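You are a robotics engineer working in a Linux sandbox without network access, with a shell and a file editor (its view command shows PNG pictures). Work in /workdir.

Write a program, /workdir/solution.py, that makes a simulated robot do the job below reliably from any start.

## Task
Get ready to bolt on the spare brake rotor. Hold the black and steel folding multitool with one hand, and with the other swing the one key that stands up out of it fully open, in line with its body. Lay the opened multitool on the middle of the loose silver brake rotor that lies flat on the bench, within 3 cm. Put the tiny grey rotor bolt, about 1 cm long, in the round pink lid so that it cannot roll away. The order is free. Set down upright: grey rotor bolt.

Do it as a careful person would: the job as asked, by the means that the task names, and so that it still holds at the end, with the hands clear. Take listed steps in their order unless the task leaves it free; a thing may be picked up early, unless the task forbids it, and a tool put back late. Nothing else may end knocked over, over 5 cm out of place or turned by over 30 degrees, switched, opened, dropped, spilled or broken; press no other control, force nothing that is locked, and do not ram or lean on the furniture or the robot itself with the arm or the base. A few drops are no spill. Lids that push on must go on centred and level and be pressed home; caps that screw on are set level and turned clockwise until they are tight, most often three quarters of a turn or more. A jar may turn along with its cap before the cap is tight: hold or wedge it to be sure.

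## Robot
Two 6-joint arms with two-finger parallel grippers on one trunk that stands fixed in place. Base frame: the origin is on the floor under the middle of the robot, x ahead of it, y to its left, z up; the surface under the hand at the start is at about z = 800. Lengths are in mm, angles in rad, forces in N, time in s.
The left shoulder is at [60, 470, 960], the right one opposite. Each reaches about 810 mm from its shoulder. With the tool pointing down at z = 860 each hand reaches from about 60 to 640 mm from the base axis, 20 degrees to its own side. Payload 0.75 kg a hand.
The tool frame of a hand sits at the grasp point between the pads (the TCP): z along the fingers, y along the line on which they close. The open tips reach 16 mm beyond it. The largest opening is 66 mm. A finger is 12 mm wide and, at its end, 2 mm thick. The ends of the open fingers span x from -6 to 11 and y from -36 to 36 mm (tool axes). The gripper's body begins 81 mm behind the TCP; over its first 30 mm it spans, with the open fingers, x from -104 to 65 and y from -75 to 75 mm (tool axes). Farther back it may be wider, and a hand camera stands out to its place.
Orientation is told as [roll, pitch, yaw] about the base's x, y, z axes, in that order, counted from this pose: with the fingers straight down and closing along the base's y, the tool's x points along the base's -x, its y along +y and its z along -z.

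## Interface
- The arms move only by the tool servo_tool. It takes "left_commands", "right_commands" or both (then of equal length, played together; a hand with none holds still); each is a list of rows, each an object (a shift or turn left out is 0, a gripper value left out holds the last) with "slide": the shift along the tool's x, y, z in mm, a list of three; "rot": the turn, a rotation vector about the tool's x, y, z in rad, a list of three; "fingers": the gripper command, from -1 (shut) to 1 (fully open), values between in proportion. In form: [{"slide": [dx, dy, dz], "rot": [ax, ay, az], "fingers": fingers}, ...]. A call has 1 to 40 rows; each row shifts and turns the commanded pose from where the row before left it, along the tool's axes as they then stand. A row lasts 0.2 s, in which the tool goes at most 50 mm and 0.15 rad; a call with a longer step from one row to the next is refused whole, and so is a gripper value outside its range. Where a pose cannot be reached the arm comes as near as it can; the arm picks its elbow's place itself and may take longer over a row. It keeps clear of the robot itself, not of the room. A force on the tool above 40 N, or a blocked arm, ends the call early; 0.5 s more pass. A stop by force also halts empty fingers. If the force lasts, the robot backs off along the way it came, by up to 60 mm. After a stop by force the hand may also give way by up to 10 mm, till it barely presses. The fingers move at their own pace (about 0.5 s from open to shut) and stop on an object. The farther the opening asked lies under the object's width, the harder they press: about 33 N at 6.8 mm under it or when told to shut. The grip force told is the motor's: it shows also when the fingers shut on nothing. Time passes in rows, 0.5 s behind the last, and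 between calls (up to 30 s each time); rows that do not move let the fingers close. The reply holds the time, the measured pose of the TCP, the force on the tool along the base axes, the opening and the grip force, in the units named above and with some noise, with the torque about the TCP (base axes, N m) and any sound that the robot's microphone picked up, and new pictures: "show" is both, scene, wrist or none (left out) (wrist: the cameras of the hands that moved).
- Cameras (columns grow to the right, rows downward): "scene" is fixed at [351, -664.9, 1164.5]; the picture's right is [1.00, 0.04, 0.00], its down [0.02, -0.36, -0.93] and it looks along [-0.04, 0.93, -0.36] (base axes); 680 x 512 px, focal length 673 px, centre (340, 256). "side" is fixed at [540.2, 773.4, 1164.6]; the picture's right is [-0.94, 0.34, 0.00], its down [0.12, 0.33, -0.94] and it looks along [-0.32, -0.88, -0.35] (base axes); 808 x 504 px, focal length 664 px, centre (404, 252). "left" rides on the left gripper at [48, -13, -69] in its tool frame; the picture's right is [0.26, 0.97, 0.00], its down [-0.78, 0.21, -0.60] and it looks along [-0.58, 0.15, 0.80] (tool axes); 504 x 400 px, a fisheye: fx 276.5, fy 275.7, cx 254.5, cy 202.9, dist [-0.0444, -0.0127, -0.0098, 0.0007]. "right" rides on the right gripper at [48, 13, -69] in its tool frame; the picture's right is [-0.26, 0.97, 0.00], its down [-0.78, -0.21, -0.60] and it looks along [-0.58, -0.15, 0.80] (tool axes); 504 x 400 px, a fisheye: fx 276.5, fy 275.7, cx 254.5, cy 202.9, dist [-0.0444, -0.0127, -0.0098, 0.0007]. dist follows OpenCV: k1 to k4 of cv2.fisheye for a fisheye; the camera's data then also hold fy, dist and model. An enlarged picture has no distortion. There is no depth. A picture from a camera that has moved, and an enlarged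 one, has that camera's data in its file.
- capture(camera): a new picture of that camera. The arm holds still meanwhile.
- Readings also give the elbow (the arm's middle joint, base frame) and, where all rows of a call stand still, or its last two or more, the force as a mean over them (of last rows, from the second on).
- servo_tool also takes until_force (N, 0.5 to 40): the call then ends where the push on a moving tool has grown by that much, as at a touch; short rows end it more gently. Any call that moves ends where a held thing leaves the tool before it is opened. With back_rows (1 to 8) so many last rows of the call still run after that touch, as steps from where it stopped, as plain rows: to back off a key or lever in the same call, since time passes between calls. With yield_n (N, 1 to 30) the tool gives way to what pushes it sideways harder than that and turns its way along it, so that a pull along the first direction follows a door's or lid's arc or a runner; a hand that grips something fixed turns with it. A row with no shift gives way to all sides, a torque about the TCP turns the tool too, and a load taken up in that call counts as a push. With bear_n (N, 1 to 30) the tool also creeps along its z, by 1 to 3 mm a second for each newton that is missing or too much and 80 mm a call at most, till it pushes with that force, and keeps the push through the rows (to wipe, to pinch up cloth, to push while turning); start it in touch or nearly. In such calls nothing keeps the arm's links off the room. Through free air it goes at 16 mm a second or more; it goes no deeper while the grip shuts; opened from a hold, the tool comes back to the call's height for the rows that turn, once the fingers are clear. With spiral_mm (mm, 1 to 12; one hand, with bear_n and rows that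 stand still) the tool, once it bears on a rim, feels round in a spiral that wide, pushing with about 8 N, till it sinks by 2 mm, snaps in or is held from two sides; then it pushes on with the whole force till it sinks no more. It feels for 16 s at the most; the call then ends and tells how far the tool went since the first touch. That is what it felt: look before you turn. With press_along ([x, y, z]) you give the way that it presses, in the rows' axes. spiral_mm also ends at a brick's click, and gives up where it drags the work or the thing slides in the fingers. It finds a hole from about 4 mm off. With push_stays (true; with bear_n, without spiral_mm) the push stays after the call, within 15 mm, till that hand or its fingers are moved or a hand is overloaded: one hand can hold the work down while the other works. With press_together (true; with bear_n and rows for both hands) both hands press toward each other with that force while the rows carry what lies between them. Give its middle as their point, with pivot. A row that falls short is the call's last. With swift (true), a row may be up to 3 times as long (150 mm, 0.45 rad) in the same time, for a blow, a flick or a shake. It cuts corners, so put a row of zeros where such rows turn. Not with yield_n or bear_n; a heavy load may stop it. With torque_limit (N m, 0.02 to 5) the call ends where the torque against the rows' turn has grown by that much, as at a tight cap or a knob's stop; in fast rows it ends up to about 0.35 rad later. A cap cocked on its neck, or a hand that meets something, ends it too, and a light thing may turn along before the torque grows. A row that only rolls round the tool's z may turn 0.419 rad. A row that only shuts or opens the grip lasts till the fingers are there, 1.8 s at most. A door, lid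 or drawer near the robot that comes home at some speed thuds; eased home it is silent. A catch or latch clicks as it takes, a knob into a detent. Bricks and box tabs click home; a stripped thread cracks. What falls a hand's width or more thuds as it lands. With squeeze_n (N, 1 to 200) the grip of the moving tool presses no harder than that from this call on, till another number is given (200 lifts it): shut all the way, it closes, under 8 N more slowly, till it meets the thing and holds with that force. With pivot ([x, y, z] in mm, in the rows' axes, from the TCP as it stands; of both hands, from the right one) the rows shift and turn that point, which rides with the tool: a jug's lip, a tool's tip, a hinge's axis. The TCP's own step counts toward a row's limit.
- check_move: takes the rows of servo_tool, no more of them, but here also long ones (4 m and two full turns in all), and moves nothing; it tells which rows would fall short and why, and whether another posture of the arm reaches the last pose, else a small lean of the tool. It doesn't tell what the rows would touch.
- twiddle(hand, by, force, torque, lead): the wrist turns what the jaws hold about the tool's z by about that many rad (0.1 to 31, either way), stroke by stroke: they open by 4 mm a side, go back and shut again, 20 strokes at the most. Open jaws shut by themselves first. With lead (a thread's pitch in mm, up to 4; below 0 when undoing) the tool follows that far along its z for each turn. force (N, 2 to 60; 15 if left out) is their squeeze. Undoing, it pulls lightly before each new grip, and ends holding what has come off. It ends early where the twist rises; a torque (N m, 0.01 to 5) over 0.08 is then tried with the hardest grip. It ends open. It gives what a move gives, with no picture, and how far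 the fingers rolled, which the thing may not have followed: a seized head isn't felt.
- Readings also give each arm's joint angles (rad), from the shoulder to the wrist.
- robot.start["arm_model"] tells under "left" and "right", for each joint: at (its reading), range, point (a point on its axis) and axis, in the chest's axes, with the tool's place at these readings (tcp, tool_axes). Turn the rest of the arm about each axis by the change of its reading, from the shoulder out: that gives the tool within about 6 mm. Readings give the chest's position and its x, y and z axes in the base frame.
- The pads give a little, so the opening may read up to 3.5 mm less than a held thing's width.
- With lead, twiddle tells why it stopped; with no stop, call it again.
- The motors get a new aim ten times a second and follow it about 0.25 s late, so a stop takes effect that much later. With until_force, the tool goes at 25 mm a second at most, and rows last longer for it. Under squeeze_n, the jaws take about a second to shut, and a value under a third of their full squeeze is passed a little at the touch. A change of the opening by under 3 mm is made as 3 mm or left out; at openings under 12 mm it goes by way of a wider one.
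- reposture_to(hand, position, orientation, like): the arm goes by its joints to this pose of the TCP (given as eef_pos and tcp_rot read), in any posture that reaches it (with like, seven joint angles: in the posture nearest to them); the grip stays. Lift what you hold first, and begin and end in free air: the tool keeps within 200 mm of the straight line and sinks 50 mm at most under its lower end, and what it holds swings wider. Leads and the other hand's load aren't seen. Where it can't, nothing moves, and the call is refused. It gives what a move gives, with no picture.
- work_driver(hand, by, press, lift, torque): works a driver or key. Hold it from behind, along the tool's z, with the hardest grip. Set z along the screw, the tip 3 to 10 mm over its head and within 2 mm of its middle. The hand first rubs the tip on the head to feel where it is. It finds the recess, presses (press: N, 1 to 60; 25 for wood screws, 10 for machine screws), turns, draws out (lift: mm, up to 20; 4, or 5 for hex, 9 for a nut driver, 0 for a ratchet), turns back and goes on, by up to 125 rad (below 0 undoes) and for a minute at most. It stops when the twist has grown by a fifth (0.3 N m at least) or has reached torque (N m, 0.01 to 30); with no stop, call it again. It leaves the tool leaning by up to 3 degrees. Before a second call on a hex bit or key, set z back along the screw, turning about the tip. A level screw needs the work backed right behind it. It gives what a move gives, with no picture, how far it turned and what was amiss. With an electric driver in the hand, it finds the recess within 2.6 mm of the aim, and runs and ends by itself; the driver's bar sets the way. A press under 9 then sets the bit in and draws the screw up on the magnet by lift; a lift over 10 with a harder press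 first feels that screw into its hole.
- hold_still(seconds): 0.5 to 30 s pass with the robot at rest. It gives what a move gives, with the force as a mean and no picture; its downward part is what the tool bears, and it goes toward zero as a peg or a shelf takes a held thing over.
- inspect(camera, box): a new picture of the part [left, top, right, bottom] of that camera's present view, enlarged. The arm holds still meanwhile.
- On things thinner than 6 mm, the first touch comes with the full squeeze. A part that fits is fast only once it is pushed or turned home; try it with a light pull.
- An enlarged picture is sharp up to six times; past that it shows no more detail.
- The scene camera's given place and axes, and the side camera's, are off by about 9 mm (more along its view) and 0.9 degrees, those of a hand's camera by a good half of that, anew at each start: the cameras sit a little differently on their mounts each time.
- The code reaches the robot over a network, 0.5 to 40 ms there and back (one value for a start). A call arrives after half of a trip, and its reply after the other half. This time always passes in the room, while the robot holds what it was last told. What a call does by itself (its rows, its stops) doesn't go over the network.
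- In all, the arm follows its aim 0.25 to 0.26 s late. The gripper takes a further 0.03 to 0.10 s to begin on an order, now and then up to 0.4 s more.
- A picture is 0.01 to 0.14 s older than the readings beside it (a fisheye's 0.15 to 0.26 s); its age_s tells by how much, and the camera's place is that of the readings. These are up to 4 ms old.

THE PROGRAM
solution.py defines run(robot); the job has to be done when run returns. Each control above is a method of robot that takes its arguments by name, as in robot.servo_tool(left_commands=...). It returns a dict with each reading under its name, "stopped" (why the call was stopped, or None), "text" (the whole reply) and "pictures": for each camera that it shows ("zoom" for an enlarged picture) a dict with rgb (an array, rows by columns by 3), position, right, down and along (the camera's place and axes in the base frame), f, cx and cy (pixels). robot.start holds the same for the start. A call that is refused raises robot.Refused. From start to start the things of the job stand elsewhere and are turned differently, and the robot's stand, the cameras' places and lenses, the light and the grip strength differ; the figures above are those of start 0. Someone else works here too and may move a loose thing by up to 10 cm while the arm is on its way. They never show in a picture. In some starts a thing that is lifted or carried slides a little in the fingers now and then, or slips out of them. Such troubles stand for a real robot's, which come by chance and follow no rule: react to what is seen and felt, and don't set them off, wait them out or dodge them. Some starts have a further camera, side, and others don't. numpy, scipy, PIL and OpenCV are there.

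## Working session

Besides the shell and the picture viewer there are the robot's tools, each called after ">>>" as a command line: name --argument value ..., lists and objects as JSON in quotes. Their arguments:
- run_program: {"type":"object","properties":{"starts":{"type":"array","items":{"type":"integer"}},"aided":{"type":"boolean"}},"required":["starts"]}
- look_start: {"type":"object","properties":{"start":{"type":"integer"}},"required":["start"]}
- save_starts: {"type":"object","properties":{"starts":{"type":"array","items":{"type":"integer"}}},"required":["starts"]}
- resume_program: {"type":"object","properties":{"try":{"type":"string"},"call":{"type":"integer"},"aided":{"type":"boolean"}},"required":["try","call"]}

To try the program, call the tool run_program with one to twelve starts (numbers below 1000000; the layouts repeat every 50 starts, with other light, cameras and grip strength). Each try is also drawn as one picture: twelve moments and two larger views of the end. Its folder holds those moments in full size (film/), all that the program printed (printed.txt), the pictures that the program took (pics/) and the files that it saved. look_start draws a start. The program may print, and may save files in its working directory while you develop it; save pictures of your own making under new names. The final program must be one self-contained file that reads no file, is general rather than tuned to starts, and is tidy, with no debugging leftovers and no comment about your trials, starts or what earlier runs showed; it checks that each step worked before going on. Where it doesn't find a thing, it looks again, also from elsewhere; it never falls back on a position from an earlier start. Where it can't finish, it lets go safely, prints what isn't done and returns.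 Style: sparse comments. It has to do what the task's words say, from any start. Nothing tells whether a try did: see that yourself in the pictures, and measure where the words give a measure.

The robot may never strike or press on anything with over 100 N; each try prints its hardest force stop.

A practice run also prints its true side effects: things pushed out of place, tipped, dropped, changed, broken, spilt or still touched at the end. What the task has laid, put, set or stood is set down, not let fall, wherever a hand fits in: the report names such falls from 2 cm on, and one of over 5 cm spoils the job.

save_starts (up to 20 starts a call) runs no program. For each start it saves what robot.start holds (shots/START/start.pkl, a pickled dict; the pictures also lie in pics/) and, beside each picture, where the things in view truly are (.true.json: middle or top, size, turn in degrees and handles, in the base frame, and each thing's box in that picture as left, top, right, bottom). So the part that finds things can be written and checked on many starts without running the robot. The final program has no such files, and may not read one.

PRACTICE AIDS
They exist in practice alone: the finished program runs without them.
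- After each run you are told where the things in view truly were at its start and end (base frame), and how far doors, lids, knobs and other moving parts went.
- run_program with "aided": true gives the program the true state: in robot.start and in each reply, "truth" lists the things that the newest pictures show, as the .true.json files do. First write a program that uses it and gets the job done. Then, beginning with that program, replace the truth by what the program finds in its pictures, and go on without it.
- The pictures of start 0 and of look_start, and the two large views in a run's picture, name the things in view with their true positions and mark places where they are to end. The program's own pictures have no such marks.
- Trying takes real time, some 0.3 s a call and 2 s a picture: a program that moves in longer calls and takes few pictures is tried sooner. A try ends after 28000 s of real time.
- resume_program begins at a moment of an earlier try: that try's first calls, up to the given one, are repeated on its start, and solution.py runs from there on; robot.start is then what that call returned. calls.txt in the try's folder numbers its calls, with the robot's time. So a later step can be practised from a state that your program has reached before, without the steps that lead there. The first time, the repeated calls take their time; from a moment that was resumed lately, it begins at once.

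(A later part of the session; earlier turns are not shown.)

```bash
cd /workdir && cat src/a_geom.py src/b_view.py
```

```text
import cv2
import numpy as np
from scipy.spatial.transform import Rotation

BENCH = 800.0
UP = np.array([0.0, 0.0, 1.0])
TOOL_DOWN = np.diag([-1.0, 1.0, -1.0])
rad = np.radians
norm = np.linalg.norm


def turn(vector):
    return cv2.Rodrigues(np.asarray(vector, float))[0]


def turn_of(matrix):
    return Rotation.from_matrix(matrix).as_rotvec()


def unit(vector):
    return np.asarray(vector, float) / norm(vector)


def wrap(angle):
    return (angle + np.pi) % (2 * np.pi) - np.pi


def strongest(pairs):
    return max(pairs, key=lambda pair: pair[1])


def heading(angle):
    return np.array([np.cos(angle), np.sin(angle), 0.0])


def bearing(vector):
    return np.arctan2(vector[1], vector[0])


class Pose:
    def __init__(self, p=(0, 0, 0), R=np.eye(3)):
        self.p, self.R = np.array(p, float), np.array(R, float)

    def __call__(self, points):
        return np.asarray(points, float) @ self.R.T + self.p

    def __matmul__(self, other):
        return Pose(self(other.p), self.R @ other.R)

    def inverse(self):
        return Pose(-self.R.T @ self.p, self.R.T)

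    def moved(self, shift):
        return Pose(self.p + shift, self.R)

    @property
    def yaw(self):
        return bearing(self.R[:, 0])

    @property
    def tilt(self):
        return np.arccos(np.clip(self.R[2, 2], -1, 1))


def on_bench(point):
    return np.array([point[0], point[1], BENCH])


def apart(a, b):
    return norm(np.subtract(a, b)[..., :2], axis=-1)


def flat(p, yaw=0.0):
    return Pose(p, turn(UP * yaw))


# ---------------------------------------------------------------- pictures

class View:
    """A picture with its camera."""

    def __init__(self, data, camera=None):
        self.rgb = data["rgb"]
        self.h, self.w = self.rgb.shape[:2]
        self.camera = camera or Pose(data["position"], np.transpose([data["right"], data["down"], data["along"]]))
        self.f = np.array([data["f"], data.get("fy", data["f"])], float)
        self.centre = np.array([data["cx"], data["cy"]], float) - 0.5
        self.dist = data["dist"] if data.get("model") == "fisheye" else None
        r, g, b = np.moveaxis(np.log(self.rgb.astype(np.float32) + 8), -1, 0)
        self.tones = np.dstack([(r + g + b) / 3, b - r, r + b - 2 * g])  # light, grey, pink
        self.smooth = cv2.GaussianBlur(self.tones, (0, 0), 0.8)

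    @property
    def eye(self):
        return self.camera.p

    def project(self, points):
        c = (np.asarray(points, float) - self.eye) @ self.camera.R
        if self.dist is None:
            return self.centre + self.f * c[..., :2] / np.maximum(c[..., 2:], 1.0)
        r = np.maximum(norm(c[..., :2], axis=-1, keepdims=True), 1e-9)
        angle = np.minimum(np.arctan2(r, c[..., 2:]), 1.3)
        bent = angle * (1 + sum(k * angle ** (2 * i + 2) for i, k in enumerate(self.dist)))
        return self.centre + self.f * c[..., :2] * bent / r

    def ray(self, pixel):
        d = (np.asarray(pixel, float) - self.centre) / self.f
        if self.dist is not None:
            d = cv2.fisheye.undistortPoints(d.reshape(1, 1, 2), np.eye(3), np.array(self.dist, float)).ravel()
        return self.camera.R @ unit(np.append(d, 1.0))

    def inside(self, pixels, margin=2):
        u, v = pixels[..., 0], pixels[..., 1]
        ok = (u > margin) & (v > margin) & (u < self.w - 1 - margin) & (v < self.h - 1 - margin)
        if self.dist is not None:
            ok &= norm((pixels - self.centre) / self.f, axis=-1) < 0.9
        return ok

    def scale(self, point):
        """Pixels for a millimetre at that point."""
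        d = np.asarray(point, float) - self.eye
        return self.f[0] / (norm(d) if self.dist is not None else max(d @ self.camera.R[:, 2], 1.0))


def sample(image, pixels, mode=cv2.INTER_LINEAR):
    pixels = np.asarray(pixels, np.float32)
    grid = pixels.reshape(len(pixels), -1, 2)
    out = cv2.remap(image, grid, None, mode, borderMode=cv2.BORDER_REPLICATE)
    return out.reshape(pixels.shape[:-1] + image.shape[2:])


# ---------------------------------------------------------------- shapes, as lists of convex parts

WOOD, BLACK, STEEL, SILVER, PINK, GREY, HIDDEN = range(7)
TONES = np.array([[0, 0, 0], [-0.8, 0.55, 0.1], [0.3, 0.45, 0.05], [0, 0.55, 0.1], [-0.2, 0.15, 1.1],
                  [-0.3, 0.35, 0.08], [0, 0, 0]], np.float32)
TONE_WEIGHT = np.array([1.0, 2.5, 1.5], np.float32)


def ring(centre, axis, radius, n=20):
    axis = unit(axis)
    u = unit(np.cross(axis, UP if abs(axis[2]) < 0.9 else [1.0, 0, 0]))
    a = np.linspace(0, 2 * np.pi, n, endpoint=False)[:, None]
    return np.asarray(centre, float) + radius * (np.cos(a) * u + np.sin(a) * np.cross(axis, u))


def rod(a, b, radius, n=20):
    axis = np.subtract(b, a)
    return np.vstack([ring(a, axis, radius, n), ring(b, axis, radius, n)])


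def block(xs, ys, zs):
    return np.array([[x, y, z] for x in xs for y in ys for z in zs], float)


# The multitool's frame: x toward the hinge of the standing key, z up, origin in the middle of the body.
HINGE = np.array([31.0, 8.1, 0.0])
KEY_LENGTH = 50.0


def key_way(angle):
    return np.array([-np.cos(angle), 0.0, np.sin(angle)])


def multitool_parts():
    parts = []
    for side in (-1, 1):
        ys = (side * 16.6, side * 19.5)
        parts += [(block((x, x + 13.5), ys, (-5.8, 5.8)), BLACK) for x in np.arange(-27, 27, 13.5)]
        for x in (-31, 31):
            parts.append((rod([x, ys[0], 0], [x, ys[1], 0], 7.0), BLACK))
            parts.append((rod([x, ys[1], 0], [x, side * 20.9, 0], 4.2), STEEL))
    for slot, radius in enumerate((1.65, 2.2, 2.25, 2.75, None, 1.35)):
        y, x = 5.4 * slot - 13.5, -31 if slot % 2 else 31
        parts.append((rod([x, y - 2.3, 0], [x, y + 2.3, 0], 5.9), STEEL))
        parts.append((rod([-x, y - 2.5, 0], [-x, y + 2.5, 0], 4.0), BLACK))
        if radius:
            ends = np.sign(x) * np.linspace(25, -18, 4)
            parts += [(rod([a, y, 0], [b, y, 0], radius, 8), STEEL) for a, b in zip(ends, ends[1:])]
    return parts


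BOLT_FOOT, BOLT_LYING = 8.6, 4.7  # the height of its head's middle
BOLT_HEAD = ((-1.4, 3.6), (-0.8, 4.3), (0.0, 4.5), (1.0, 4.2), (1.8, 3.5), (2.3, 2.6))


class Thing:
    """rests: how it may lie on the bench. cell: the grain of a search. freedom: the error that a search leaves.
    wobble: the error of its tilt as a picture tells it.
    bulk: what the hands keep off, as rings of (middle, inner radius, outer radius, height)."""

    def __init__(self, name, parts, rests, cell, freedom, wobble, bulk):
        self.name, self.parts, self.rests, self.cell = name, parts, rests, cell
        self.freedom, self.wobble, self.bulk = freedom, wobble, bulk
        self.corners = np.vstack([points for points, _ in parts])
        self.radius = norm(self.corners, axis=1).max()


LID = Thing("pink lid", [(rod(0 * UP, 12 * UP, 97.5, 72), PINK)], [Pose()], 3.0, [20, 20, 12, .08, .08, .001], 0.025,
            [(0 * UP, 86, 98, 12)])
ROTOR = Thing("brake rotor", [(rod(0 * UP, 2 * UP, 80, 72), SILVER), (ring(2.0 * UP, UP, 62.6, 48), WOOD),
                              (ring(2.1 * UP, UP, 30, 32), SILVER), (ring(2.2 * UP, UP, 17), WOOD)],
              [Pose()], 2.5, [20, 20, 12, .08, .08, .001], 0.01, [(0 * UP, 0, 80, 2)])
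MULTITOOL = Thing("multitool", multitool_parts(), [flat(7 * UP, yaw) for yaw in rad(np.arange(0, 180, 10))], 1.3,
                  [6, 6, 6, .05, .05, .1], 0.03, [([x, 0, 0], 0, 26, 14) for x in (-20, 20)] + [(HINGE, 0, 20, 55)])
BOLT = Thing("bolt", [(rod(-BOLT_FOOT * UP, -UP, 2.3), GREY),
                      (np.vstack([ring(z * UP, UP, r, 24) for z, r in BOLT_HEAD]), GREY), (ring(2.4 * UP, UP, 1.8, 12), BLACK)],
             [Pose(BOLT_FOOT * UP)] + [flat(BOLT_LYING * UP, yaw) @ Pose(R=turn([0, rad(74), 0])) for yaw in rad(np.arange(0, 360, 30))],
             0.6, [3, 3, 3, .1, .1, .4], None, [(0 * UP, 0, 15, 16)])


def finger_parts(width, start, end, stuff):
    """A stretch of both fingers in the hand's frame, whose origin lies midway between their ends."""
    finger = np.vstack([block((-4.85 - 0.364 * d, 4.85 + 0.171 * d), (0.102 * d, 1.7 + 0.514 * d), (-d,)) for d in (start, end)])
    return [((finger + [0, width / 2 - 0.2, 0]) * [1, side, 1], stuff) for side in (-1, 1)]


def placed(parts, pose):
    return [(pose(points), stuff) for points, stuff in parts]


def paint(parts, eye, project, shape):
    """Index of the nearest part at each pixel (-1: none), and each part's outline."""
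    index = np.full(shape, -1, np.int16)
    hulls = {}
    for i in np.argsort([-norm(points.mean(0) - eye) for points, _ in parts]):
        pixels = np.clip(project(parts[i][0]), -3000, 3000)
        hulls[i] = cv2.convexHull(pixels.astype(np.float32), returnPoints=False).ravel()
        cv2.fillConvexPoly(index, np.round(pixels[hulls[i]] * 8).astype(np.int32), int(i), shift=3)
    return index, hulls


def edges(view, parts, ground=WOOD, spacing=3.0):
    """Visible borders between unlike stuffs: points in space, outward normals in the picture, tone steps."""
    index, hulls = paint(parts, view.eye, view.project, (view.h, view.w))
    stuffs = np.array([stuff for _, stuff in parts] + [ground])
    points, ahead, owner = [], [], []
    for i, hull in hulls.items():
        loop = parts[i][0][np.append(hull, hull[0])]
        run = np.append(0, np.cumsum(norm(np.diff(view.project(loop), axis=0), axis=1)))
        if stuffs[i] == HIDDEN or not spacing < run[-1] < 20000:
            continue
        at = np.arange(spacing / 2, run[-1], spacing)
        points.append(np.stack([np.interp(at, run, c) for c in loop.T], -1))
        ahead.append(np.stack([np.interp(at + 0.2, run, c) for c in loop.T], -1))
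        owner.append(np.full(len(at), i))
    if not points:
        return np.zeros((0, 3)), np.zeros((0, 2)), np.zeros((0, 3))
    points, owner = np.vstack(points), np.concatenate(owner)
    pixels = view.project(points)
    along = view.project(np.vstack(ahead)) - pixels
    normals = along[:, ::-1] * [1, -1] / np.maximum(norm(along, axis=1, keepdims=True), 1e-9)
    inner = sample(index, pixels - normals, cv2.INTER_NEAREST)
    outer = stuffs[sample(index, pixels + 2.5 * normals, cv2.INTER_NEAREST)]
    keep = view.inside(pixels, 4) & (inner == owner) & (outer != stuffs[owner]) & (outer != HIDDEN)
    return points[keep], normals[keep], (TONES[outer] - TONES[stuffs[owner]])[keep]


def match_edges(view, points, normals, steps, reach):
    """Offset of the best fitting tone step along each normal, and its strength (1: as expected)."""
    offsets = np.arange(-reach - 2, reach + 3)
    profile = sample(view.smooth, view.project(points)[:, None] + offsets[:, None] * normals[:, None])
    weights = steps * TONE_WEIGHT ** 2
    profile = np.einsum("nkc,nc->nk", profile, weights / np.sum(weights * steps, 1, keepdims=True))
    rise = profile[:, 2:] - profile[:, :-2]
    favour = np.exp(-0.5 * (offsets[2:-2] / (0.8 * reach)) ** 2)
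    best = np.argmax(np.minimum(rise[:, 1:-1], 0.8) * favour + 0.01 * rise[:, 1:-1], 1) + 1
    a, b, c = (rise[np.arange(len(best)), best + k] for k in (-1, 0, 1))
    fine = np.clip(0.5 * (c - a) / np.maximum(2 * b - a - c, 1e-3), -1, 1)
    return offsets[best + 1] + fine, 2 * b


def fit(view, parts, pose, freedom, slack, hidden=(), ground=WOOD):
    """Moves the shape onto the picture's edges. freedom: expected error of x, y, z and of three turns;
    slack: that error in pixels. Returns the pose and the share of its edges that were found."""
    first, freedom, share = pose, np.array(freedom, float), 0.0
    for reach in np.geomspace(np.clip(slack, 4, 30), 1.8, 7).round().astype(int):
        points, normals, steps = edges(view, placed(parts, pose) + list(hidden), ground)
        if len(points) < 12:
            return pose, 0.0
        offset, strength = match_edges(view, points, normals, steps, reach)
        arm, pixels = points - pose.p, view.project(points)
        moves = [*np.eye(3), *(np.cross(axis, arm) for axis in np.eye(3))]
        slope = np.stack([np.sum((view.project(points + 0.01 * m) - pixels) * normals, 1) for m in moves], 1) * 100
        gone = np.append(pose.p - first.p, turn_of(pose.R @ first.R.T))
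        step = np.zeros(6)
        for spread in (reach, reach / 2, reach / 3, reach / 4):
            miss = offset - slope @ step
            weight = np.clip(strength, 0, 1) / (1 + (miss / max(spread, 0.7)) ** 2) ** 2 / max(reach, 3)
            step = np.linalg.solve(slope.T @ (slope * weight[:, None]) + np.diag(freedom ** -2.0),
                                   slope.T @ (offset * weight) - gone / freedom ** 2)
        pose = Pose(pose.p + step[:3], turn(step[3:]) @ pose.R)
        share = np.mean((np.abs(offset - slope @ step) < 1.5) & (strength > 0.3))
    return pose, share


def search(view, parts, rests, centre, radius, cell, hidden=(), count=1, ground=WOOD):
    """Likely poses of a shape within radius of centre, as (score, pose). rests: the ways in which it may lie."""
    shapes = [placed(parts, rest.moved(centre)) for rest in rests]
    level = np.vstack([points for points, _ in shapes[0]])[:, 2].mean()

    def from_above(points):
        return (view.eye + (points - view.eye) * (level - view.eye[2]) / (points[:, 2:] - view.eye[2]) - centre)[:, :2] / cell

    outlines = [from_above(np.vstack([points for points, _ in shape])) for shape in shapes]
    rim = np.ceil(np.abs(np.vstack(outlines)).max(0)).astype(int) + 5
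    span = rim + int(radius / cell)
    xs, ys = np.meshgrid(*(centre[k] + cell * np.arange(-span[k], span[k] + 1) for k in (0, 1)))
    pixels = view.project(np.dstack([xs, ys, np.full(xs.shape, level)]))
    seen = view.inside(pixels)
    if hidden:
        seen &= sample(paint(hidden, view.eye, view.project, (view.h, view.w))[0], pixels, cv2.INTER_NEAREST) < 0
    if seen.sum() < 50:
        return []
    image = sample(cv2.GaussianBlur(view.tones, (0, 0), max(0.3, 0.3 * cell * view.scale(centre))), pixels)
    image = np.where(seen[..., None], image - np.median(image[seen], 0), 0).astype(np.float32)
    image = cv2.GaussianBlur(image * TONE_WEIGHT, (0, 0), 1.0)
    tones = TONES[[stuff for _, stuff in parts] + [ground]] * TONE_WEIGHT
    scores = []
    for shape, outline in zip(shapes, outlines):
        low, high = np.floor(outline.min(0)).astype(int) - 4, np.ceil(outline.max(0)).astype(int) + 4
        index, _ = paint(shape, view.eye, lambda points: from_above(points) - low, (high - low + 1)[::-1])
        pattern = cv2.GaussianBlur(tones[index], (0, 0), 1.0)
        (left, top), (right, bottom) = rim + low, 2 * span - rim + high + 1
        area = image[top:bottom, left:right]
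        gain = cv2.matchTemplate(area, pattern, cv2.TM_CCOEFF) / np.sum((pattern - pattern.mean((0, 1))) ** 2)
        scores.append(np.clip(gain / 0.7, 0, 1) * cv2.matchTemplate(area, pattern, cv2.TM_CCOEFF_NORMED))
    best, turned = np.max(scores, 0), np.argmax(scores, 0)
    found = []
    for _ in range(count):
        row, column = np.unravel_index(np.argmax(best), best.shape)
        shift = cell * (np.array([column, row]) - int(radius / cell))
        found.append((best[row, column], rests[turned[row, column]].moved(centre + np.append(shift, 0))))
        cv2.circle(best, (int(column), int(row)), int(rim.min()), 0, -1)
    return found


def levelled(pose):
    """The correction of the world that lays this pose flat on the bench."""
    lean = turn(np.cross(pose.R[:, 2], UP))
    return Pose(on_bench(pose.p) - lean @ pose.p, lean)


def key_angle(view, body):
    """How far the key is open, and how clearly its two flanks show."""
    angles = rad(np.arange(45, 188, 1.0))
    ways = np.array([key_way(angle) for angle in angles])[:, None]
    along = np.append(np.arange(12, KEY_LENGTH, 2.0), KEY_LENGTH + np.arange(3, 10, 2.0))
    axis = body(HINGE + along[:, None] * ways)
    across = np.cross(ways @ body.R.T, axis - view.eye)
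    across /= norm(across, axis=-1, keepdims=True)
    offsets = np.arange(-3.6, 3.7, 0.4)
    pixels = view.project(axis[:, :, None] + offsets[:, None] * across[:, :, None])
    profile = sample(view.smooth, pixels) * TONE_WEIGHT
    steps = norm(profile[:, :, 2:] - profile[:, :, :-2], axis=-1) * view.inside(pixels[:, :, 1:-1])
    flanks = np.minimum(np.minimum(steps[..., 1:6].max(-1), steps[..., -6:-1].max(-1)), 0.4) / 0.4
    core = profile[:, :, 6:13].mean(2) - np.median(view.smooth, (0, 1)) * TONE_WEIGHT
    flanks *= np.clip((core[..., 0] + core[..., 1] + 0.6) / 0.8, 0, 1)  # steel, not a dark groove in the wood
    score = flanks[:, along < KEY_LENGTH].mean(1) - 0.4 * flanks[:, along > KEY_LENGTH].mean(1)
    score = np.convolve(score, [0.25, 0.5, 0.25], "same")
    return angles[np.argmax(score)], score.max()
```

```bash
cd /workdir && cat src/c_arm.py
```

```text
# ---------------------------------------------------------------- arms

class Trouble(Exception):
    """A step did not work."""


TOOL_ON_ARM = turn([0, np.pi / 2, 0])
TIPS = Pose([4.0, 0.0, 16.0])
WIDE = 66.0
CRUISE = BENCH + 90
FINE = (1.3, 0.5, 1.0)
# How far each joint trails its aim, going down and going up, at mid reach, and the change of that for each mm more.
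JOINT_LAG = np.array([[-2, 0, -17, -4, -4, -4], [2, 44, -1, 4, 4, 4]]) / 1e3
JOINT_LAG_SLOPE = np.array([[0, 15, -25, 0, 0, 0], [0, 85, -15, 0, 0, 0]]) / 1e6
JOINT_STIFFNESS = np.array([250.0, 300.0, 300.0, 60.0, 60.0, 60.0]) * 1000
HOUSING = np.vstack([block((55,), (-25, 25), (-78,)), block((64,), (-25, 25), (-100,)), block((-25, 25), (-75, 75), (-85,)),
                     block((-105,), (-25, 25), (-118,)), block((-117,), (-25, 25), (-138,))])


def hand_axes(yaw, tilt=0.0):
    """Fingers down, then leant by tilt toward the heading yaw, which is the side away from the hand's camera."""
    return turn(UP * yaw) @ TOOL_DOWN @ turn([0, -tilt, 0])


def backed(hand, distance):
    return hand.moved(-distance * hand.R[:, 2])


class Arm:
    """Moves the hand's frame, making up for the joints' friction and for the error of the readings."""

    def __init__(self, robot, name, landmark):
        self.robot, self.name, self.landmark = robot, name, landmark
        model = robot.start["arm_model"][name]
        shoulder, elbow, wrist, tcp = np.array([*(model["point"][k] for k in (1, 3, 5)), model["tcp"]])
        self.shoulder = shoulder + robot.start["chest position"]
        self.links = norm(elbow - shoulder), norm(wrist - elbow), norm(tcp - wrist)
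        self.errors = np.zeros(12)  # of the six joints' readings, the camera's three angles and the hand's place
        self.doubt = np.diag(np.append(rad([1, 1, 1.3, 2, 2, 2, 0.5, 0.5, 0.5]), [0, 0, 1]) ** 2)
        self.lags = JOINT_LAG.copy()
        self.read(robot.start)
        self.sync()
        self.lens = View(robot.start["pictures"][name])
        self.mount = self.hand.inverse() @ self.lens.camera
        self.aligned = False
        self.load = self.held = self.other = None

    def sync(self):
        """Rows are only steps. This names a pose outright, so that the robot's aim is known."""
        aim = self.tcp_at(self.q + self.lags_at(self.q).mean(0))
        angles = Rotation.from_matrix(aim.R @ TOOL_DOWN).as_euler("xyz")
        try:
            reply = self.robot.reposture_to(hand=self.name, position=aim.p.tolist(), orientation=angles.tolist(),
                                            like=self.posture)
        except self.robot.Refused:
            self.aim = self.tcp
        else:
            self.read(reply)
            self.aim = self.tcp if reply["stopped"] else aim

    def read(self, reply):
        axes = Rotation.from_euler("xyz", reply[self.name + "_tcp_rot"]).as_matrix() @ TOOL_DOWN
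        self.tcp = Pose(reply[self.name + "_eef_pos"], axes)
        self.q, self.posture = self.joints(self.tcp), list(reply[self.name + "_joint angles"])
        self.width = reply[self.name + "_gripper_width"]

    def hand_with(self, errors):
        return (self.tcp_at(self.q + errors[:6]) @ TIPS).moved(errors[9:])

    def camera_with(self, errors):
        return self.hand_with(errors) @ Pose(R=turn(errors[6:9])) @ self.mount

    @property
    def hand(self):
        return self.hand_with(self.errors)

    @property
    def camera(self):
        return self.camera_with(self.errors)

    def azimuth(self, point):
        return bearing(point - self.shoulder)

    def joints(self, tcp):
        upper, fore, hand = self.links
        span = tcp.p - hand * tcp.R[:, 2] - self.shoulder
        reach = np.clip(norm(span), 50, upper + fore - 4)
        swing = bearing(span)
        lift = np.arcsin(span[2] / norm(span)) + np.arccos((upper ** 2 + reach ** 2 - fore ** 2) / (2 * upper * reach))
        elbow = np.arccos((reach ** 2 - upper ** 2 - fore ** 2) / (2 * upper * fore))
        w = (turn(UP * swing) @ turn([0, elbow - lift, 0])).T @ tcp.R @ TOOL_ON_ARM.T
        wrist = np.arctan2(w[1, 0], -w[2, 0]), np.arccos(np.clip(w[0, 0], -1, 1)), np.arctan2(w[0, 1], w[0, 2])
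        return np.array([swing, lift, elbow, *wrist])

    def tcp_at(self, q):
        upper, fore, hand = self.links
        a = turn(UP * q[0]) @ turn([0, -q[1], 0])
        b = a @ turn([0, q[2], 0])
        axes = b @ turn([q[3], 0, 0]) @ turn([0, q[4], 0]) @ turn([q[5], 0, 0]) @ TOOL_ON_ARM
        return Pose(self.shoulder + upper * a[:, 0] + fore * b[:, 0] + hand * axes[:, 2], axes)

    def lags_at(self, q):
        reach = self.links[0] * np.cos(q[1]) + self.links[1] * np.cos(q[2] - q[1])
        return self.lags + (reach - 450) * JOINT_LAG_SLOPE

    def tcp_for(self, hand):
        return hand.moved(-self.errors[9:]) @ TIPS.inverse()

    def slopes(self, q):
        """How the tool shifts with each joint."""
        return np.array([self.tcp_at(q + step).p - self.tcp_at(q - step).p for step in np.eye(6) / 2000]) * 1000

    def miss(self, q):
        """The turns of the three large joints that would bring the tool to where q puts it."""
        return np.append(np.linalg.solve(self.slopes(q)[:3].T, self.tcp_at(q).p - self.tcp.p), np.zeros(3))

    def strain(self, hand):
        """0 for an easy pose, 1 at the edge of what the arm can hold well."""
        tcp = self.tcp_for(hand)
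        reach = norm(tcp.p - self.links[2] * tcp.R[:, 2] - self.shoulder)
        twist, pitch, roll = np.abs(self.joints(tcp) - self.errors[:6])[3:]
        return max(0, (reach - 520) / 70, (240 - reach) / 80, (twist - 1.1) / 0.5, (0.6 - pitch) / 0.35,
                   (pitch - 1.6) / 0.2, (roll - 2.6) / 0.3)

    def send(self, aims, opening=None):
        rows = []
        for aim, width in zip(aims, np.broadcast_to(opening, len(aims))):
            step = self.aim.inverse() @ aim
            spin = turn_of(step.R)
            n = int(max(norm(step.p) / 49, norm(spin) / 0.148)) + 1
            fingers = {} if width is None else {"fingers": float(np.clip(2 * width / WIDE - 1, -1, 1))}
            rows += [{"slide": (turn(-spin * k / n) @ step.p / n).tolist(), "rot": (spin / n).tolist(), **fingers}
                     for k in range(n)]
            self.aim = aim
        for i in range(0, len(rows), 40):
            reply = self.robot.servo_tool(**{self.name + "_commands": rows[i:i + 40]})
            self.read(reply)
            self.other.read(reply)
            if reply["stopped"]:
                self.aim, self.other.aim = self.tcp, self.other.tcp
                raise Trouble(f"the {self.name} arm {reply['stopped']}")
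            if "out of reach" in reply["text"]:
                self.aim = self.tcp
                raise Trouble(f"the {self.name} arm fell short")

    def follow(self, hands, opening=None, push=None, trim=False):
        """Each joint's aim leads it by the lag that its friction causes. Moves without a push teach these lags."""
        q, lead, aims = self.q, np.zeros(6), []
        for hand in hands:
            before, q = q, self.joints(self.tcp_for(hand)) - self.errors[:6]
            if q[4] < min(0.15, self.q[4] - 0.02):
                raise Trouble(f"the {self.name} wrist would lock")
            low, high = self.lags_at(q)
            lead = np.clip(lead + (60 * self.miss(q) if trim else 20 * (q - before)) / (high - low), -1, 1)
            rest = q + (low + high) / 2 + (0 if push is None else self.slopes(q) @ push / JOINT_STIFFNESS)
            aims.append(self.tcp_at(rest + lead * (high - low) / 2))
        self.send(aims + [aims[-1], self.tcp_at(rest)], opening)
        if push is None:
            self.lags += 0.5 * np.array([lead == -1, lead == 1]) * np.clip(self.miss(q), -0.012, 0.012)
            self.lags[1] = np.maximum(self.lags[1], self.lags[0] + 0.4 * (JOINT_LAG[1] - JOINT_LAG[0]))

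    def path(self, start, goal, speed=30.0):
        """The fingers' ends go straight while the wrist's joints turn evenly, so that the wrist never locks."""
        a, b = (self.joints(hand @ TIPS.inverse()) for hand in (start, goal))
        n = int(1.4 * max(norm(goal.p - start.p) / speed, np.abs(b - a).max() / 0.14)) + 2
        hands = []
        for share in (1 - np.cos(np.pi * np.arange(1, n) / n)) / 2:
            q, point = a + share * (b - a), start.p + share * (goal.p - start.p)
            for _ in range(3):
                slopes = self.slopes(q)[:3]
                q[:3] += np.linalg.solve(slopes @ slopes.T + 900 * np.eye(3), slopes @ (point - self.tcp_at(q)(TIPS.p)))
            hands.append(Pose(point, self.tcp_at(q).R))
        return hands + [goal]

    def go(self, goal, speed=30.0, opening=None, within=6.0):
        """within: the error allowed along the hand's x, y and z."""
        self.follow(self.path(self.hand, goal, speed), opening)
        for _ in range(12):
            error = (goal.p - self.hand.p) @ goal.R
            off = np.abs(error) > within
            if not off.any():
                return
            if off[0] or off[2] or abs(error[1]) > 2.5:
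                self.follow([goal], trim=True)
            else:
                self.send([self.aim.moved(error[1] * self.aim.R[:, 1])] * 2)
        if norm(goal.p - self.hand.p) > 3 * np.max(within):
            raise Trouble(f"the {self.name} hand does not get to its place")

    def short_of(self, hand, distance):
        """That far back along the fingers, and swung as far toward upright as the arm needs."""
        upright = np.cross(hand.R[:, 2], -UP)
        poses = [backed(Pose(hand.p, turn(share * upright) @ hand.R), distance) for share in np.linspace(0, min(distance / 80, 1), 6)]
        return min(poses, key=lambda pose: max(self.strain(pose), 0.9))

    def travel(self, goal, opening=WIDE):
        """Goes there clear of all that stands on the bench, leaving and arriving along the fingers."""
        def high(hand):
            return self.short_of(hand, max(0, CRUISE - hand.p[2]) / -hand.R[2, 2])

        if self.hand.p[2] < CRUISE - 10:
            self.go(high(self.hand), within=12)
        self.go(high(goal), opening=opening)
        if goal.p[2] < CRUISE:
            self.go(goal, 20, within=3)

    def park(self):
        goal = Pose([280, 0.87 * self.shoulder[1], BENCH + 200], hand_axes(0))
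        if norm(goal.p - self.hand.p) > 20:
            self.travel(goal)

    def facing(self, point, distance, tilt, aside=0.0):
        """An easy pose that points at the point from that far, leant and turned aside about so much."""
        poses = [backed(Pose(point, hand_axes(self.azimuth(point) + share * aside, lean)), distance)
                 for lean in sorted(np.arange(0.05, 0.95, 0.05), key=lambda lean: abs(lean - tilt)) for share in (1, 0.6, 0)]
        return min(poses, key=lambda pose: max(self.strain(pose), 0.5))

    def grip(self, *openings):
        self.send([self.aim] * len(openings), openings)

    def relax(self):
        self.follow([self.hand], push=0 * UP)

    def touch_down(self, goal):
        """Lowers the hand at goal till it rests on something. The higher that is, the harder it makes sure."""
        self.go(goal.moved(6 * UP), 6, within=1.5)
        for depth in np.arange(-3, 14, 1.5):
            before = self.hand.p[2]
            self.follow([goal.moved(-depth * UP)], push=0 * UP)
            above = self.hand.p[2] - goal.p[2]
            if abs(before - self.hand.p[2]) < 0.6 and depth + min(above, 1.5) > 3.2:
                return
        raise Trouble(f"the {self.name} hand finds nothing to rest on")

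    def fingers(self):
        return placed(finger_parts(self.width - 1, -1, 62, HIDDEN), self.hand)

    def look(self, point, radius):
        """A picture from the hand's camera, enlarged as far as the radius round the point allows."""
        lens = self.lens
        lens.camera = self.camera
        half = max(1.05 * lens.scale(point) * radius, 30)
        if half > 125:
            return View(self.robot.capture(camera=self.name)["pictures"][self.name], lens.camera)
        middle = np.clip(lens.project(point), half, [lens.w - half, lens.h - half])
        box = [int(x) for x in (*(middle - half), *(middle + half))]
        return View(self.robot.inspect(camera=self.name, box=box)["pictures"]["zoom"], lens.camera)

    def find_own_tips(self, poses):
        """Corrects the camera's place on the hand, by looking at the fingers from these poses till they show well."""
        found = []
        for pose in poses:
            self.travel(pose)
            view = self.look(self.hand.p, self.width / 2 + 12)
            parts = finger_parts(self.width, 0, 24, BLACK) + finger_parts(self.width, 22, 60, HIDDEN)
            for shift in (0 * UP, *block((-5, 5), (-5, 5), (-7, 7))):
                tips, share = fit(view, parts, self.hand @ Pose(shift), [8, 8, 8, .012, .012, .012], 30)
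                found.append((tips.inverse() @ view.camera, share))
            mount, share = strongest(found)
            if share > 0.78:
                break
        if share < 0.5:
            raise Trouble(f"the {self.name} camera does not make out its fingers")
        self.mount = mount

    def learn(self, seen, height, wobble):
        """A Kalman step on the arm's errors, from a thing that lies level at that height, seen so by the camera."""
        def miss(errors):
            pose = self.camera_with(errors) @ seen
            return np.append(pose.R[:2, 2], pose.p[2] - height)

        self.doubt[11, 11] += 1.0
        now = miss(self.errors)
        slope = np.transpose([miss(self.errors + step) - now for step in np.eye(12) / 1e4]) * 1e4
        noise = np.array([wobble, wobble, norm(seen.p) / 200])
        weight = np.linalg.inv(slope @ self.doubt @ slope.T + np.diag(noise ** 2))
        if now @ weight @ now < 25:
            gain = self.doubt @ slope.T @ weight
            self.errors -= gain @ now
            self.doubt -= gain @ slope @ self.doubt

    def feel_floor(self, goal, height):
        """Learns how high the hand is, by a light touch of the open fingers on a surface at that height."""
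        self.touch_down(goal)
        self.errors[11] += height - self.hand(block((-4.85, 4.85), (-self.width / 2, self.width / 2), (0,)))[:, 2].min()
```

```bash
cd /workdir && sed -n 1,290p src/d_job.py
```

```text
# ---------------------------------------------------------------- finding things

class Bench:
    """Knows where the things were last seen, and looks for them."""

    def __init__(self, robot):
        self.known, self.leads, self.key_seen, self.troubles = {}, {}, False, 0
        self.survey(View(robot.start["pictures"]["scene"]))

    def survey(self, view):
        tiles = [on_bench([x, y]) for x in (300, 440, 580) for y in np.arange(-420, 430, 140)]
        tiles = [tile for tile in tiles if view.inside(view.project(tile), -60)]
        for thing, rests in ((LID, None), (ROTOR, None), (MULTITOOL, None), (BOLT, BOLT.rests[:1])):
            found = [f for tile in tiles
                     for f in search(view, thing.parts, rests or thing.rests, tile, 75, 1.7 * thing.cell, count=2)]
            poses = []
            for score, pose in sorted(found, key=lambda f: -f[0]):
                if score > 0.2 and all(apart(pose.p, other.p) > max(thing.radius, 50) for other in poses):
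                    poses.append(pose)
            if poses and thing is LID:
                pose, share = fit(view, LID.parts, poses[0], [50, 50, 30, .03, .03, .001], 16)
                if share > 0.5:
                    view.camera, poses[0] = levelled(pose) @ view.camera, levelled(pose) @ pose
            self.leads[thing] = [pose.p for pose in poses[1:5]]
            if poses:
                self.known[thing] = poses[0]

    def floor(self, thing, point):
        """What the thing lies on at that point, and the height of that."""
        for under, stuff in ((LID, PINK), (ROTOR, WOOD)):
            if thing in (BOLT, MULTITOOL) and under in self.known and apart(point, self.known[under].p) < under.radius - 4:
                return stuff, BENCH + 2
        return WOOD, BENCH

    def spot(self, arm, thing, guess, radius, last=None):
        """The thing's pose, if the arm's camera now shows it within radius of guess. last: how it lay just before."""
        ground, height = self.floor(thing, guess)
        centre, hidden = np.append(guess[:2], height), arm.fingers() + self.load_parts(arm)
        wide = arm.look(centre, thing.radius + radius)
        cell = max(thing.cell, min(2 * thing.cell, 0.8 / wide.scale(centre)))
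        lifts = [0] if thing is BOLT else [0, -4, 4] if arm.aligned else [0, -7, 7, -14, 14]
        found = [(score, rest, lift) for lift in lifts
                 for score, rest in search(wide, thing.parts, thing.rests, centre + lift * UP, radius, cell, hidden, 4, ground)]
        if last and thing is BOLT:
            same = search(wide, thing.parts, [last.moved(-centre)], centre, min(radius, 12), cell, hidden, 1, ground)
            found += [(score + 0.3, rest, 0) for score, rest in same]
        for score, rest, lift in sorted(found, key=lambda f: -f[0])[:4]:
            if score < (0.25 if thing is BOLT else 0.15):
                break
            if thing is BOLT and radius > 50:  # too small in this picture to tell how it lies
                if self.spot(arm, thing, rest.p, 4):
                    return self.known[thing]
                continue
            view = arm.look(rest.p, thing.radius + 8) if radius > thing.radius / 2 else wide
            slack = view.scale(rest.p) * (cell + 0.05 * thing.radius + 0.5)
            pose, share = self.settle(view, thing, rest, slack, hidden, ground)
            if share > {BOLT: max(1.05 - score, 0.3), MULTITOOL: 0.45}.get(thing, 0.55):
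                self.known[thing] = self.laid(arm, thing, view.camera.inverse() @ pose, rest.moved(-lift * UP))
                return self.known[thing]

    def settle(self, view, thing, rest, slack, hidden, ground):
        """The best fit near rest. The multitool looks much the same from both ends; its keys tell which is which."""
        if thing is not MULTITOOL:
            return fit(view, thing.parts, rest, thing.freedom, slack, hidden, ground)
        fits = [fit(view, thing.parts, rest @ flat([0, aside, 0], yaw), thing.freedom, slack, hidden)
                for aside in (0, -4.5, 4.5) for yaw in (0, -0.07, 0.07)]
        fits.sort(key=lambda found: -found[1])
        ends = [fit(view, thing.parts, pose @ flat(0 * UP, end), thing.freedom, 6, hidden)
                for pose, _ in fits[:3] for end in (0, np.pi)]
        last = self.known.get(thing, rest)
        trust = 0.06 if self.key_seen and apart(last.p, rest.p) < 30 else 0
        return max(ends, key=lambda found: found[1] + 0.2 * key_angle(view, found[0])[1] + trust * np.cos(found[0].yaw - last.yaw))

    def laid(self, arm, thing, seen, rest):
        """The pose that the camera sees, put along its ray onto the bench."""
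        if thing.wobble and not arm.load:
            arm.learn(seen, rest.p[2], thing.wobble)
        pose, eye = arm.camera @ seen, arm.camera.p
        yaw = bearing(pose.R[:, 2]) - rest.yaw if rest.tilt > 1 else pose.yaw - rest.yaw
        return Pose(eye + (pose.p - eye) * (rest.p[2] - eye[2]) / (pose.p[2] - eye[2]), turn(yaw * UP) @ rest.R)

    def track(self, arm):
        """Where the arm's load is, if a close look shows it well. A long thing may have swung round the grip."""
        thing, pose = arm.load, arm.hand @ arm.held
        view = arm.look(pose.p, thing.radius + 8)
        swings = [0, 0.12, -0.12, 0.26, -0.26] if thing is MULTITOOL else [0]
        seen, share = strongest(fit(view, thing.parts, arm.hand @ Pose(R=turn([0, swing, 0])) @ arm.held, [2, 2, 2, .1, .1, .1],
                               2.5 * view.scale(pose.p), arm.fingers(), self.floor(thing, pose.p)[0]) for swing in swings)
        return seen if share > 0.45 else pose

    def load_parts(self, arm):
        if not arm.load:
            return []
        return [((arm.hand @ arm.held)(arm.load.corners), HIDDEN)]

    def view_point(self, arm, thing, point):
        """Where to look at it from; each trouble turns this another way."""
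        return arm.facing(on_bench(point), 190, 0.15 if thing is BOLT else 0.5, 0.5 * np.sin(2 * self.troubles))

    def find(self, arm, thing):
        """Looks where the thing was last seen, then at its other likely places, then all over the bench."""
        last = [self.known[thing].p] if thing in self.known else []
        grid = [on_bench([x, y]) for y in np.arange(-360, 361, 144) for x in (330, 500)]
        grid.sort(key=lambda point: apart(point, (last or [arm.shoulder])[0]))
        for guess in last + self.leads.pop(thing, []) + grid:
            view_point = self.view_point(arm, thing, guess)
            if arm.strain(view_point) < 1:
                arm.travel(view_point)
                pose = self.spot(arm, thing, guess, 35) or self.spot(arm, thing, guess, 115)
                if pose:
                    return pose
        raise Trouble(f"the {thing.name} is not to be found")

    def follow_up(self, arm, thing, radius=12):
        pose = self.spot(arm, thing, self.known[thing].p, radius, self.known[thing])
        if not pose:
            raise Trouble(f"the {thing.name} is no longer where it was")
        return pose

    def key(self, arm):
        """How far the multitool's key is open, and how clearly the arm's camera now shows that."""
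        body = self.follow_up(arm, MULTITOOL, 30)
        angle, clarity = key_angle(arm.look(body(HINGE / 2), 72), body)
        self.key_seen = clarity > 0.55
        return angle, clarity

    def align(self, arm):
        """Learns how the hand truly stands, from several views of a round thing."""
        thing = arm.landmark
        point = self.known[thing].p if thing in self.known else on_bench([400, arm.shoulder[1] / 2])
        arm.find_own_tips([arm.facing(point, 190, tilt, aside) for aside, tilt in ((0, 0.5), (-0.8, 0.1), (0.8, 0.1))])
        point = self.find(arm, thing).p
        for aside, tilt in ((-1.0, 0.6), (0, 0.75), (1.0, 0.6)):
            arm.travel(arm.facing(point, 165, tilt, aside))
            point = self.follow_up(arm, thing, 35).p
        arm.aligned = True
        if arm.other.aligned:
            self.agree(arm, arm.other.landmark)

    def agree(self, arm, thing):
        """Makes this arm put things where the other one, which saw that thing last, puts them."""
        before = self.known[thing]
        shift = before.p - self.find(arm, thing).p
        if norm(shift) < 35:
            arm.errors[9:] += shift
            self.known.update({thing: before, arm.landmark: self.known[arm.landmark].moved(shift)})

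    def gap(self, points, skip=(), solid=False):
        """The least distance of these points from the things on the bench and from the robot's own plate."""
        gaps = [np.maximum(points[:, 0] - 195, points[:, 2] - BENCH - 48)]
        for thing, pose in self.known.items():
            for middle, inner, outer, height in () if thing in skip else thing.bulk:
                away = apart(points, pose(middle))
                gaps.append(np.maximum(away - outer if solid else np.maximum(away - outer, inner - away),
                                       points[:, 2] - BENCH - height))
        return np.min(gaps)

    def crowding(self, hand, opening, skip=(), load=np.zeros((0, 3))):
        """0 with 15 mm of room round the hand and the points of its load, 1 with 3 mm."""
        fingers = np.vstack([points for d in (0, 18, 36) for points, _ in finger_parts(opening, d, d + 9, BLACK)])
        housing = hand(HOUSING)
        gap = min(self.gap(hand(fingers), skip), self.gap(np.vstack([housing, load]), skip, solid=True),
                  housing[:, 2].min() - BENCH - 4)
        return max(0, (15 - gap) / 12)

    def cost(self, arm, hand, *surroundings):
        """Under 1 for a pose that the arm holds well and that keeps the hand and its load clear."""
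        return max(arm.strain(hand), self.crowding(hand, *surroundings))


# ---------------------------------------------------------------- the job

ROUNDS = 12
HOLD_TILT = rad(43)
CROSS, FORK = 40.0, 18.0  # the openings for the key's first and last stretch


def body_grip(body, along=-22.0, yaw=0.0, tilt=HOLD_TILT):
    return Pose(body([along, 0, -2.5]), hand_axes(body.yaw + yaw, tilt))


def key_cross(body, angle, gap=0.0):
    """The flat of one finger across the upright key, that far behind it."""
    axes = turn([0, rad(8), 0]) @ hand_axes(np.pi / 2, rad(48))
    behind = gap + 1 + 9 * abs(np.sin(angle - rad(92)))
    return body @ Pose(HINGE + 41 * key_way(angle), axes) @ Pose([0, behind - CROSS / 2, 12])


def key_fork(body, angle, gap=0.0):
    """The end of one finger on the leaning key, square to its way and that far behind it."""
    lean, way = np.interp(angle, rad([100, 180]), rad([3, 16])), key_way(angle + np.pi / 2)
    axes = turn(rad(27) * way) @ turn([0, lean, 0]) @ hand_axes(np.pi / 2)
    return body @ Pose(HINGE + 39 * key_way(angle) - (2.2 + gap) * way, axes) @ Pose([-0.7, -FORK / 2, 0])


def bolt_grip(bolt, yaw, tilt, clearance=1.0):
    """The head between the fingers' ends, toward their lower corners, which stay that far over the floor."""
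    lean = np.sin(tilt)
    height = BOLT_FOOT if bolt.tilt < 1 else BOLT_LYING
    depth = (height - clearance + 2.5 * lean ** 2 - 4.85 * abs(lean)) / np.cos(tilt)
    return Pose(bolt.p, hand_axes(yaw, tilt)) @ Pose([-2.5 * lean, 0, depth if clearance == 0 else min(depth, 4.5)])


class Job:
    def __init__(self, robot):
        self.left, self.right = Arm(robot, "left", ROTOR), Arm(robot, "right", LID)
        self.left.other, self.right.other = self.right, self.left
        self.bench = Bench(robot)
        self.strokes = 0

    def use(self, arm):
        """Clears the bench for this arm."""
        arm.other.park()
        if not arm.aligned:
            self.bench.align(arm)
        return arm

    def close_in(self, arm, thing, grip_for, opening, stages):
        """Brings the open fingers near the thing, looking again at each stage."""
        arm.travel(arm.short_of(grip_for(self.bench.known[thing]), stages[0]), opening)
        pose = self.bench.follow_up(arm, thing, 30)
        for distance in stages[1:]:
            arm.go(arm.short_of(grip_for(pose), distance), 12, within=2.5)
            pose = self.bench.follow_up(arm, thing, 8)
        return pose

    def take(self, arm, thing, pose, least, most):
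        held = arm.hand.inverse() @ pose
        arm.grip(*np.linspace(arm.width, most, 4)[1:], (least + most) / 2, least, 0, 0)
        if not least < arm.width < most:
            raise Trouble(f"the fingers did not get the {thing.name}")
        if thing is MULTITOOL:  # its flat sides turn to the pads
            held = Pose(R=turn(np.cross(held.R[:, 1], [0, np.sign(held.R[1, 1]), 0]))) @ held
        arm.load, arm.held = thing, Pose(held.p * [1, 0, 1], held.R)

    def check_hold(self, arm):
        """Sees how the load now sits in the fingers."""
        thing = arm.load
        if arm.width < 3:
            raise Trouble(f"the {thing.name} slipped out")
        pose = self.bench.track(arm)
        change = (arm.hand @ arm.held).inverse() @ pose
        if norm(change.p) > 3.5 or norm(turn_of(change.R)[:2 if thing is BOLT else 3]) > 2 * (thing.wobble or 0.09):
            arm.held = arm.hand.inverse() @ pose

    def carry(self, arm, goal):
        """Takes the load, low over the bench and round what stands there, to above the hand's goal."""
        def raised(hand):
            return hand.moved((BENCH + 21 - (hand @ arm.held)(arm.load.corners)[:, 2].min()) * UP)

        def route(aside, rise):
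            bow = aside * np.cross(UP, end.p - start.p) / max(apart(end.p, start.p), 1) + rise * UP
            return [raised(hand).moved(np.sin(np.pi * (k + 1) / len(hands)) * bow) for k, hand in enumerate(hands)]

        def cost(aside, rise):
            poses = route(aside, rise)
            crowding = max(self.bench.crowding(hand, arm.width, [arm.load], (hand @ arm.held)(arm.load.corners[::9]))
                           for hand in poses)
            return max(0.7, *map(arm.strain, poses)) + crowding + abs(aside) / 1000 + rise / 100

        start, end = raised(arm.hand), raised(goal)
        if norm(start.p - arm.hand.p) > 6:
            arm.go(start, 6, within=4)
        hands = arm.path(start, end, 20)
        bows = [(aside, rise) for aside in (0, 40, -40, 80, -80, 120, -120) for rise in (0, 10)]
        arm.follow(route(*min(bows, key=lambda bow: cost(*bow))))
        self.check_hold(arm)

    def put_down(self, arm, goal):
        arm.touch_down(goal)
        self.release(arm)

    def release(self, arm):
        if arm.load:
            self.bench.known[arm.load] = arm.hand @ arm.held
        arm.load = None
        arm.grip(*(arm.width + np.minimum([4, 8, 16, 16], 16 if arm.width < 25 else 10)))

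    def recover(self):
        """Sets down whatever is held and gets both hands clear."""
        for arm in (self.right, self.left):
            for step in (self.lower_load, self.release, Arm.park, Arm.sync):
                try:
                    step(arm)
                except Trouble:
                    pass

    def lower_load(self, arm):
```

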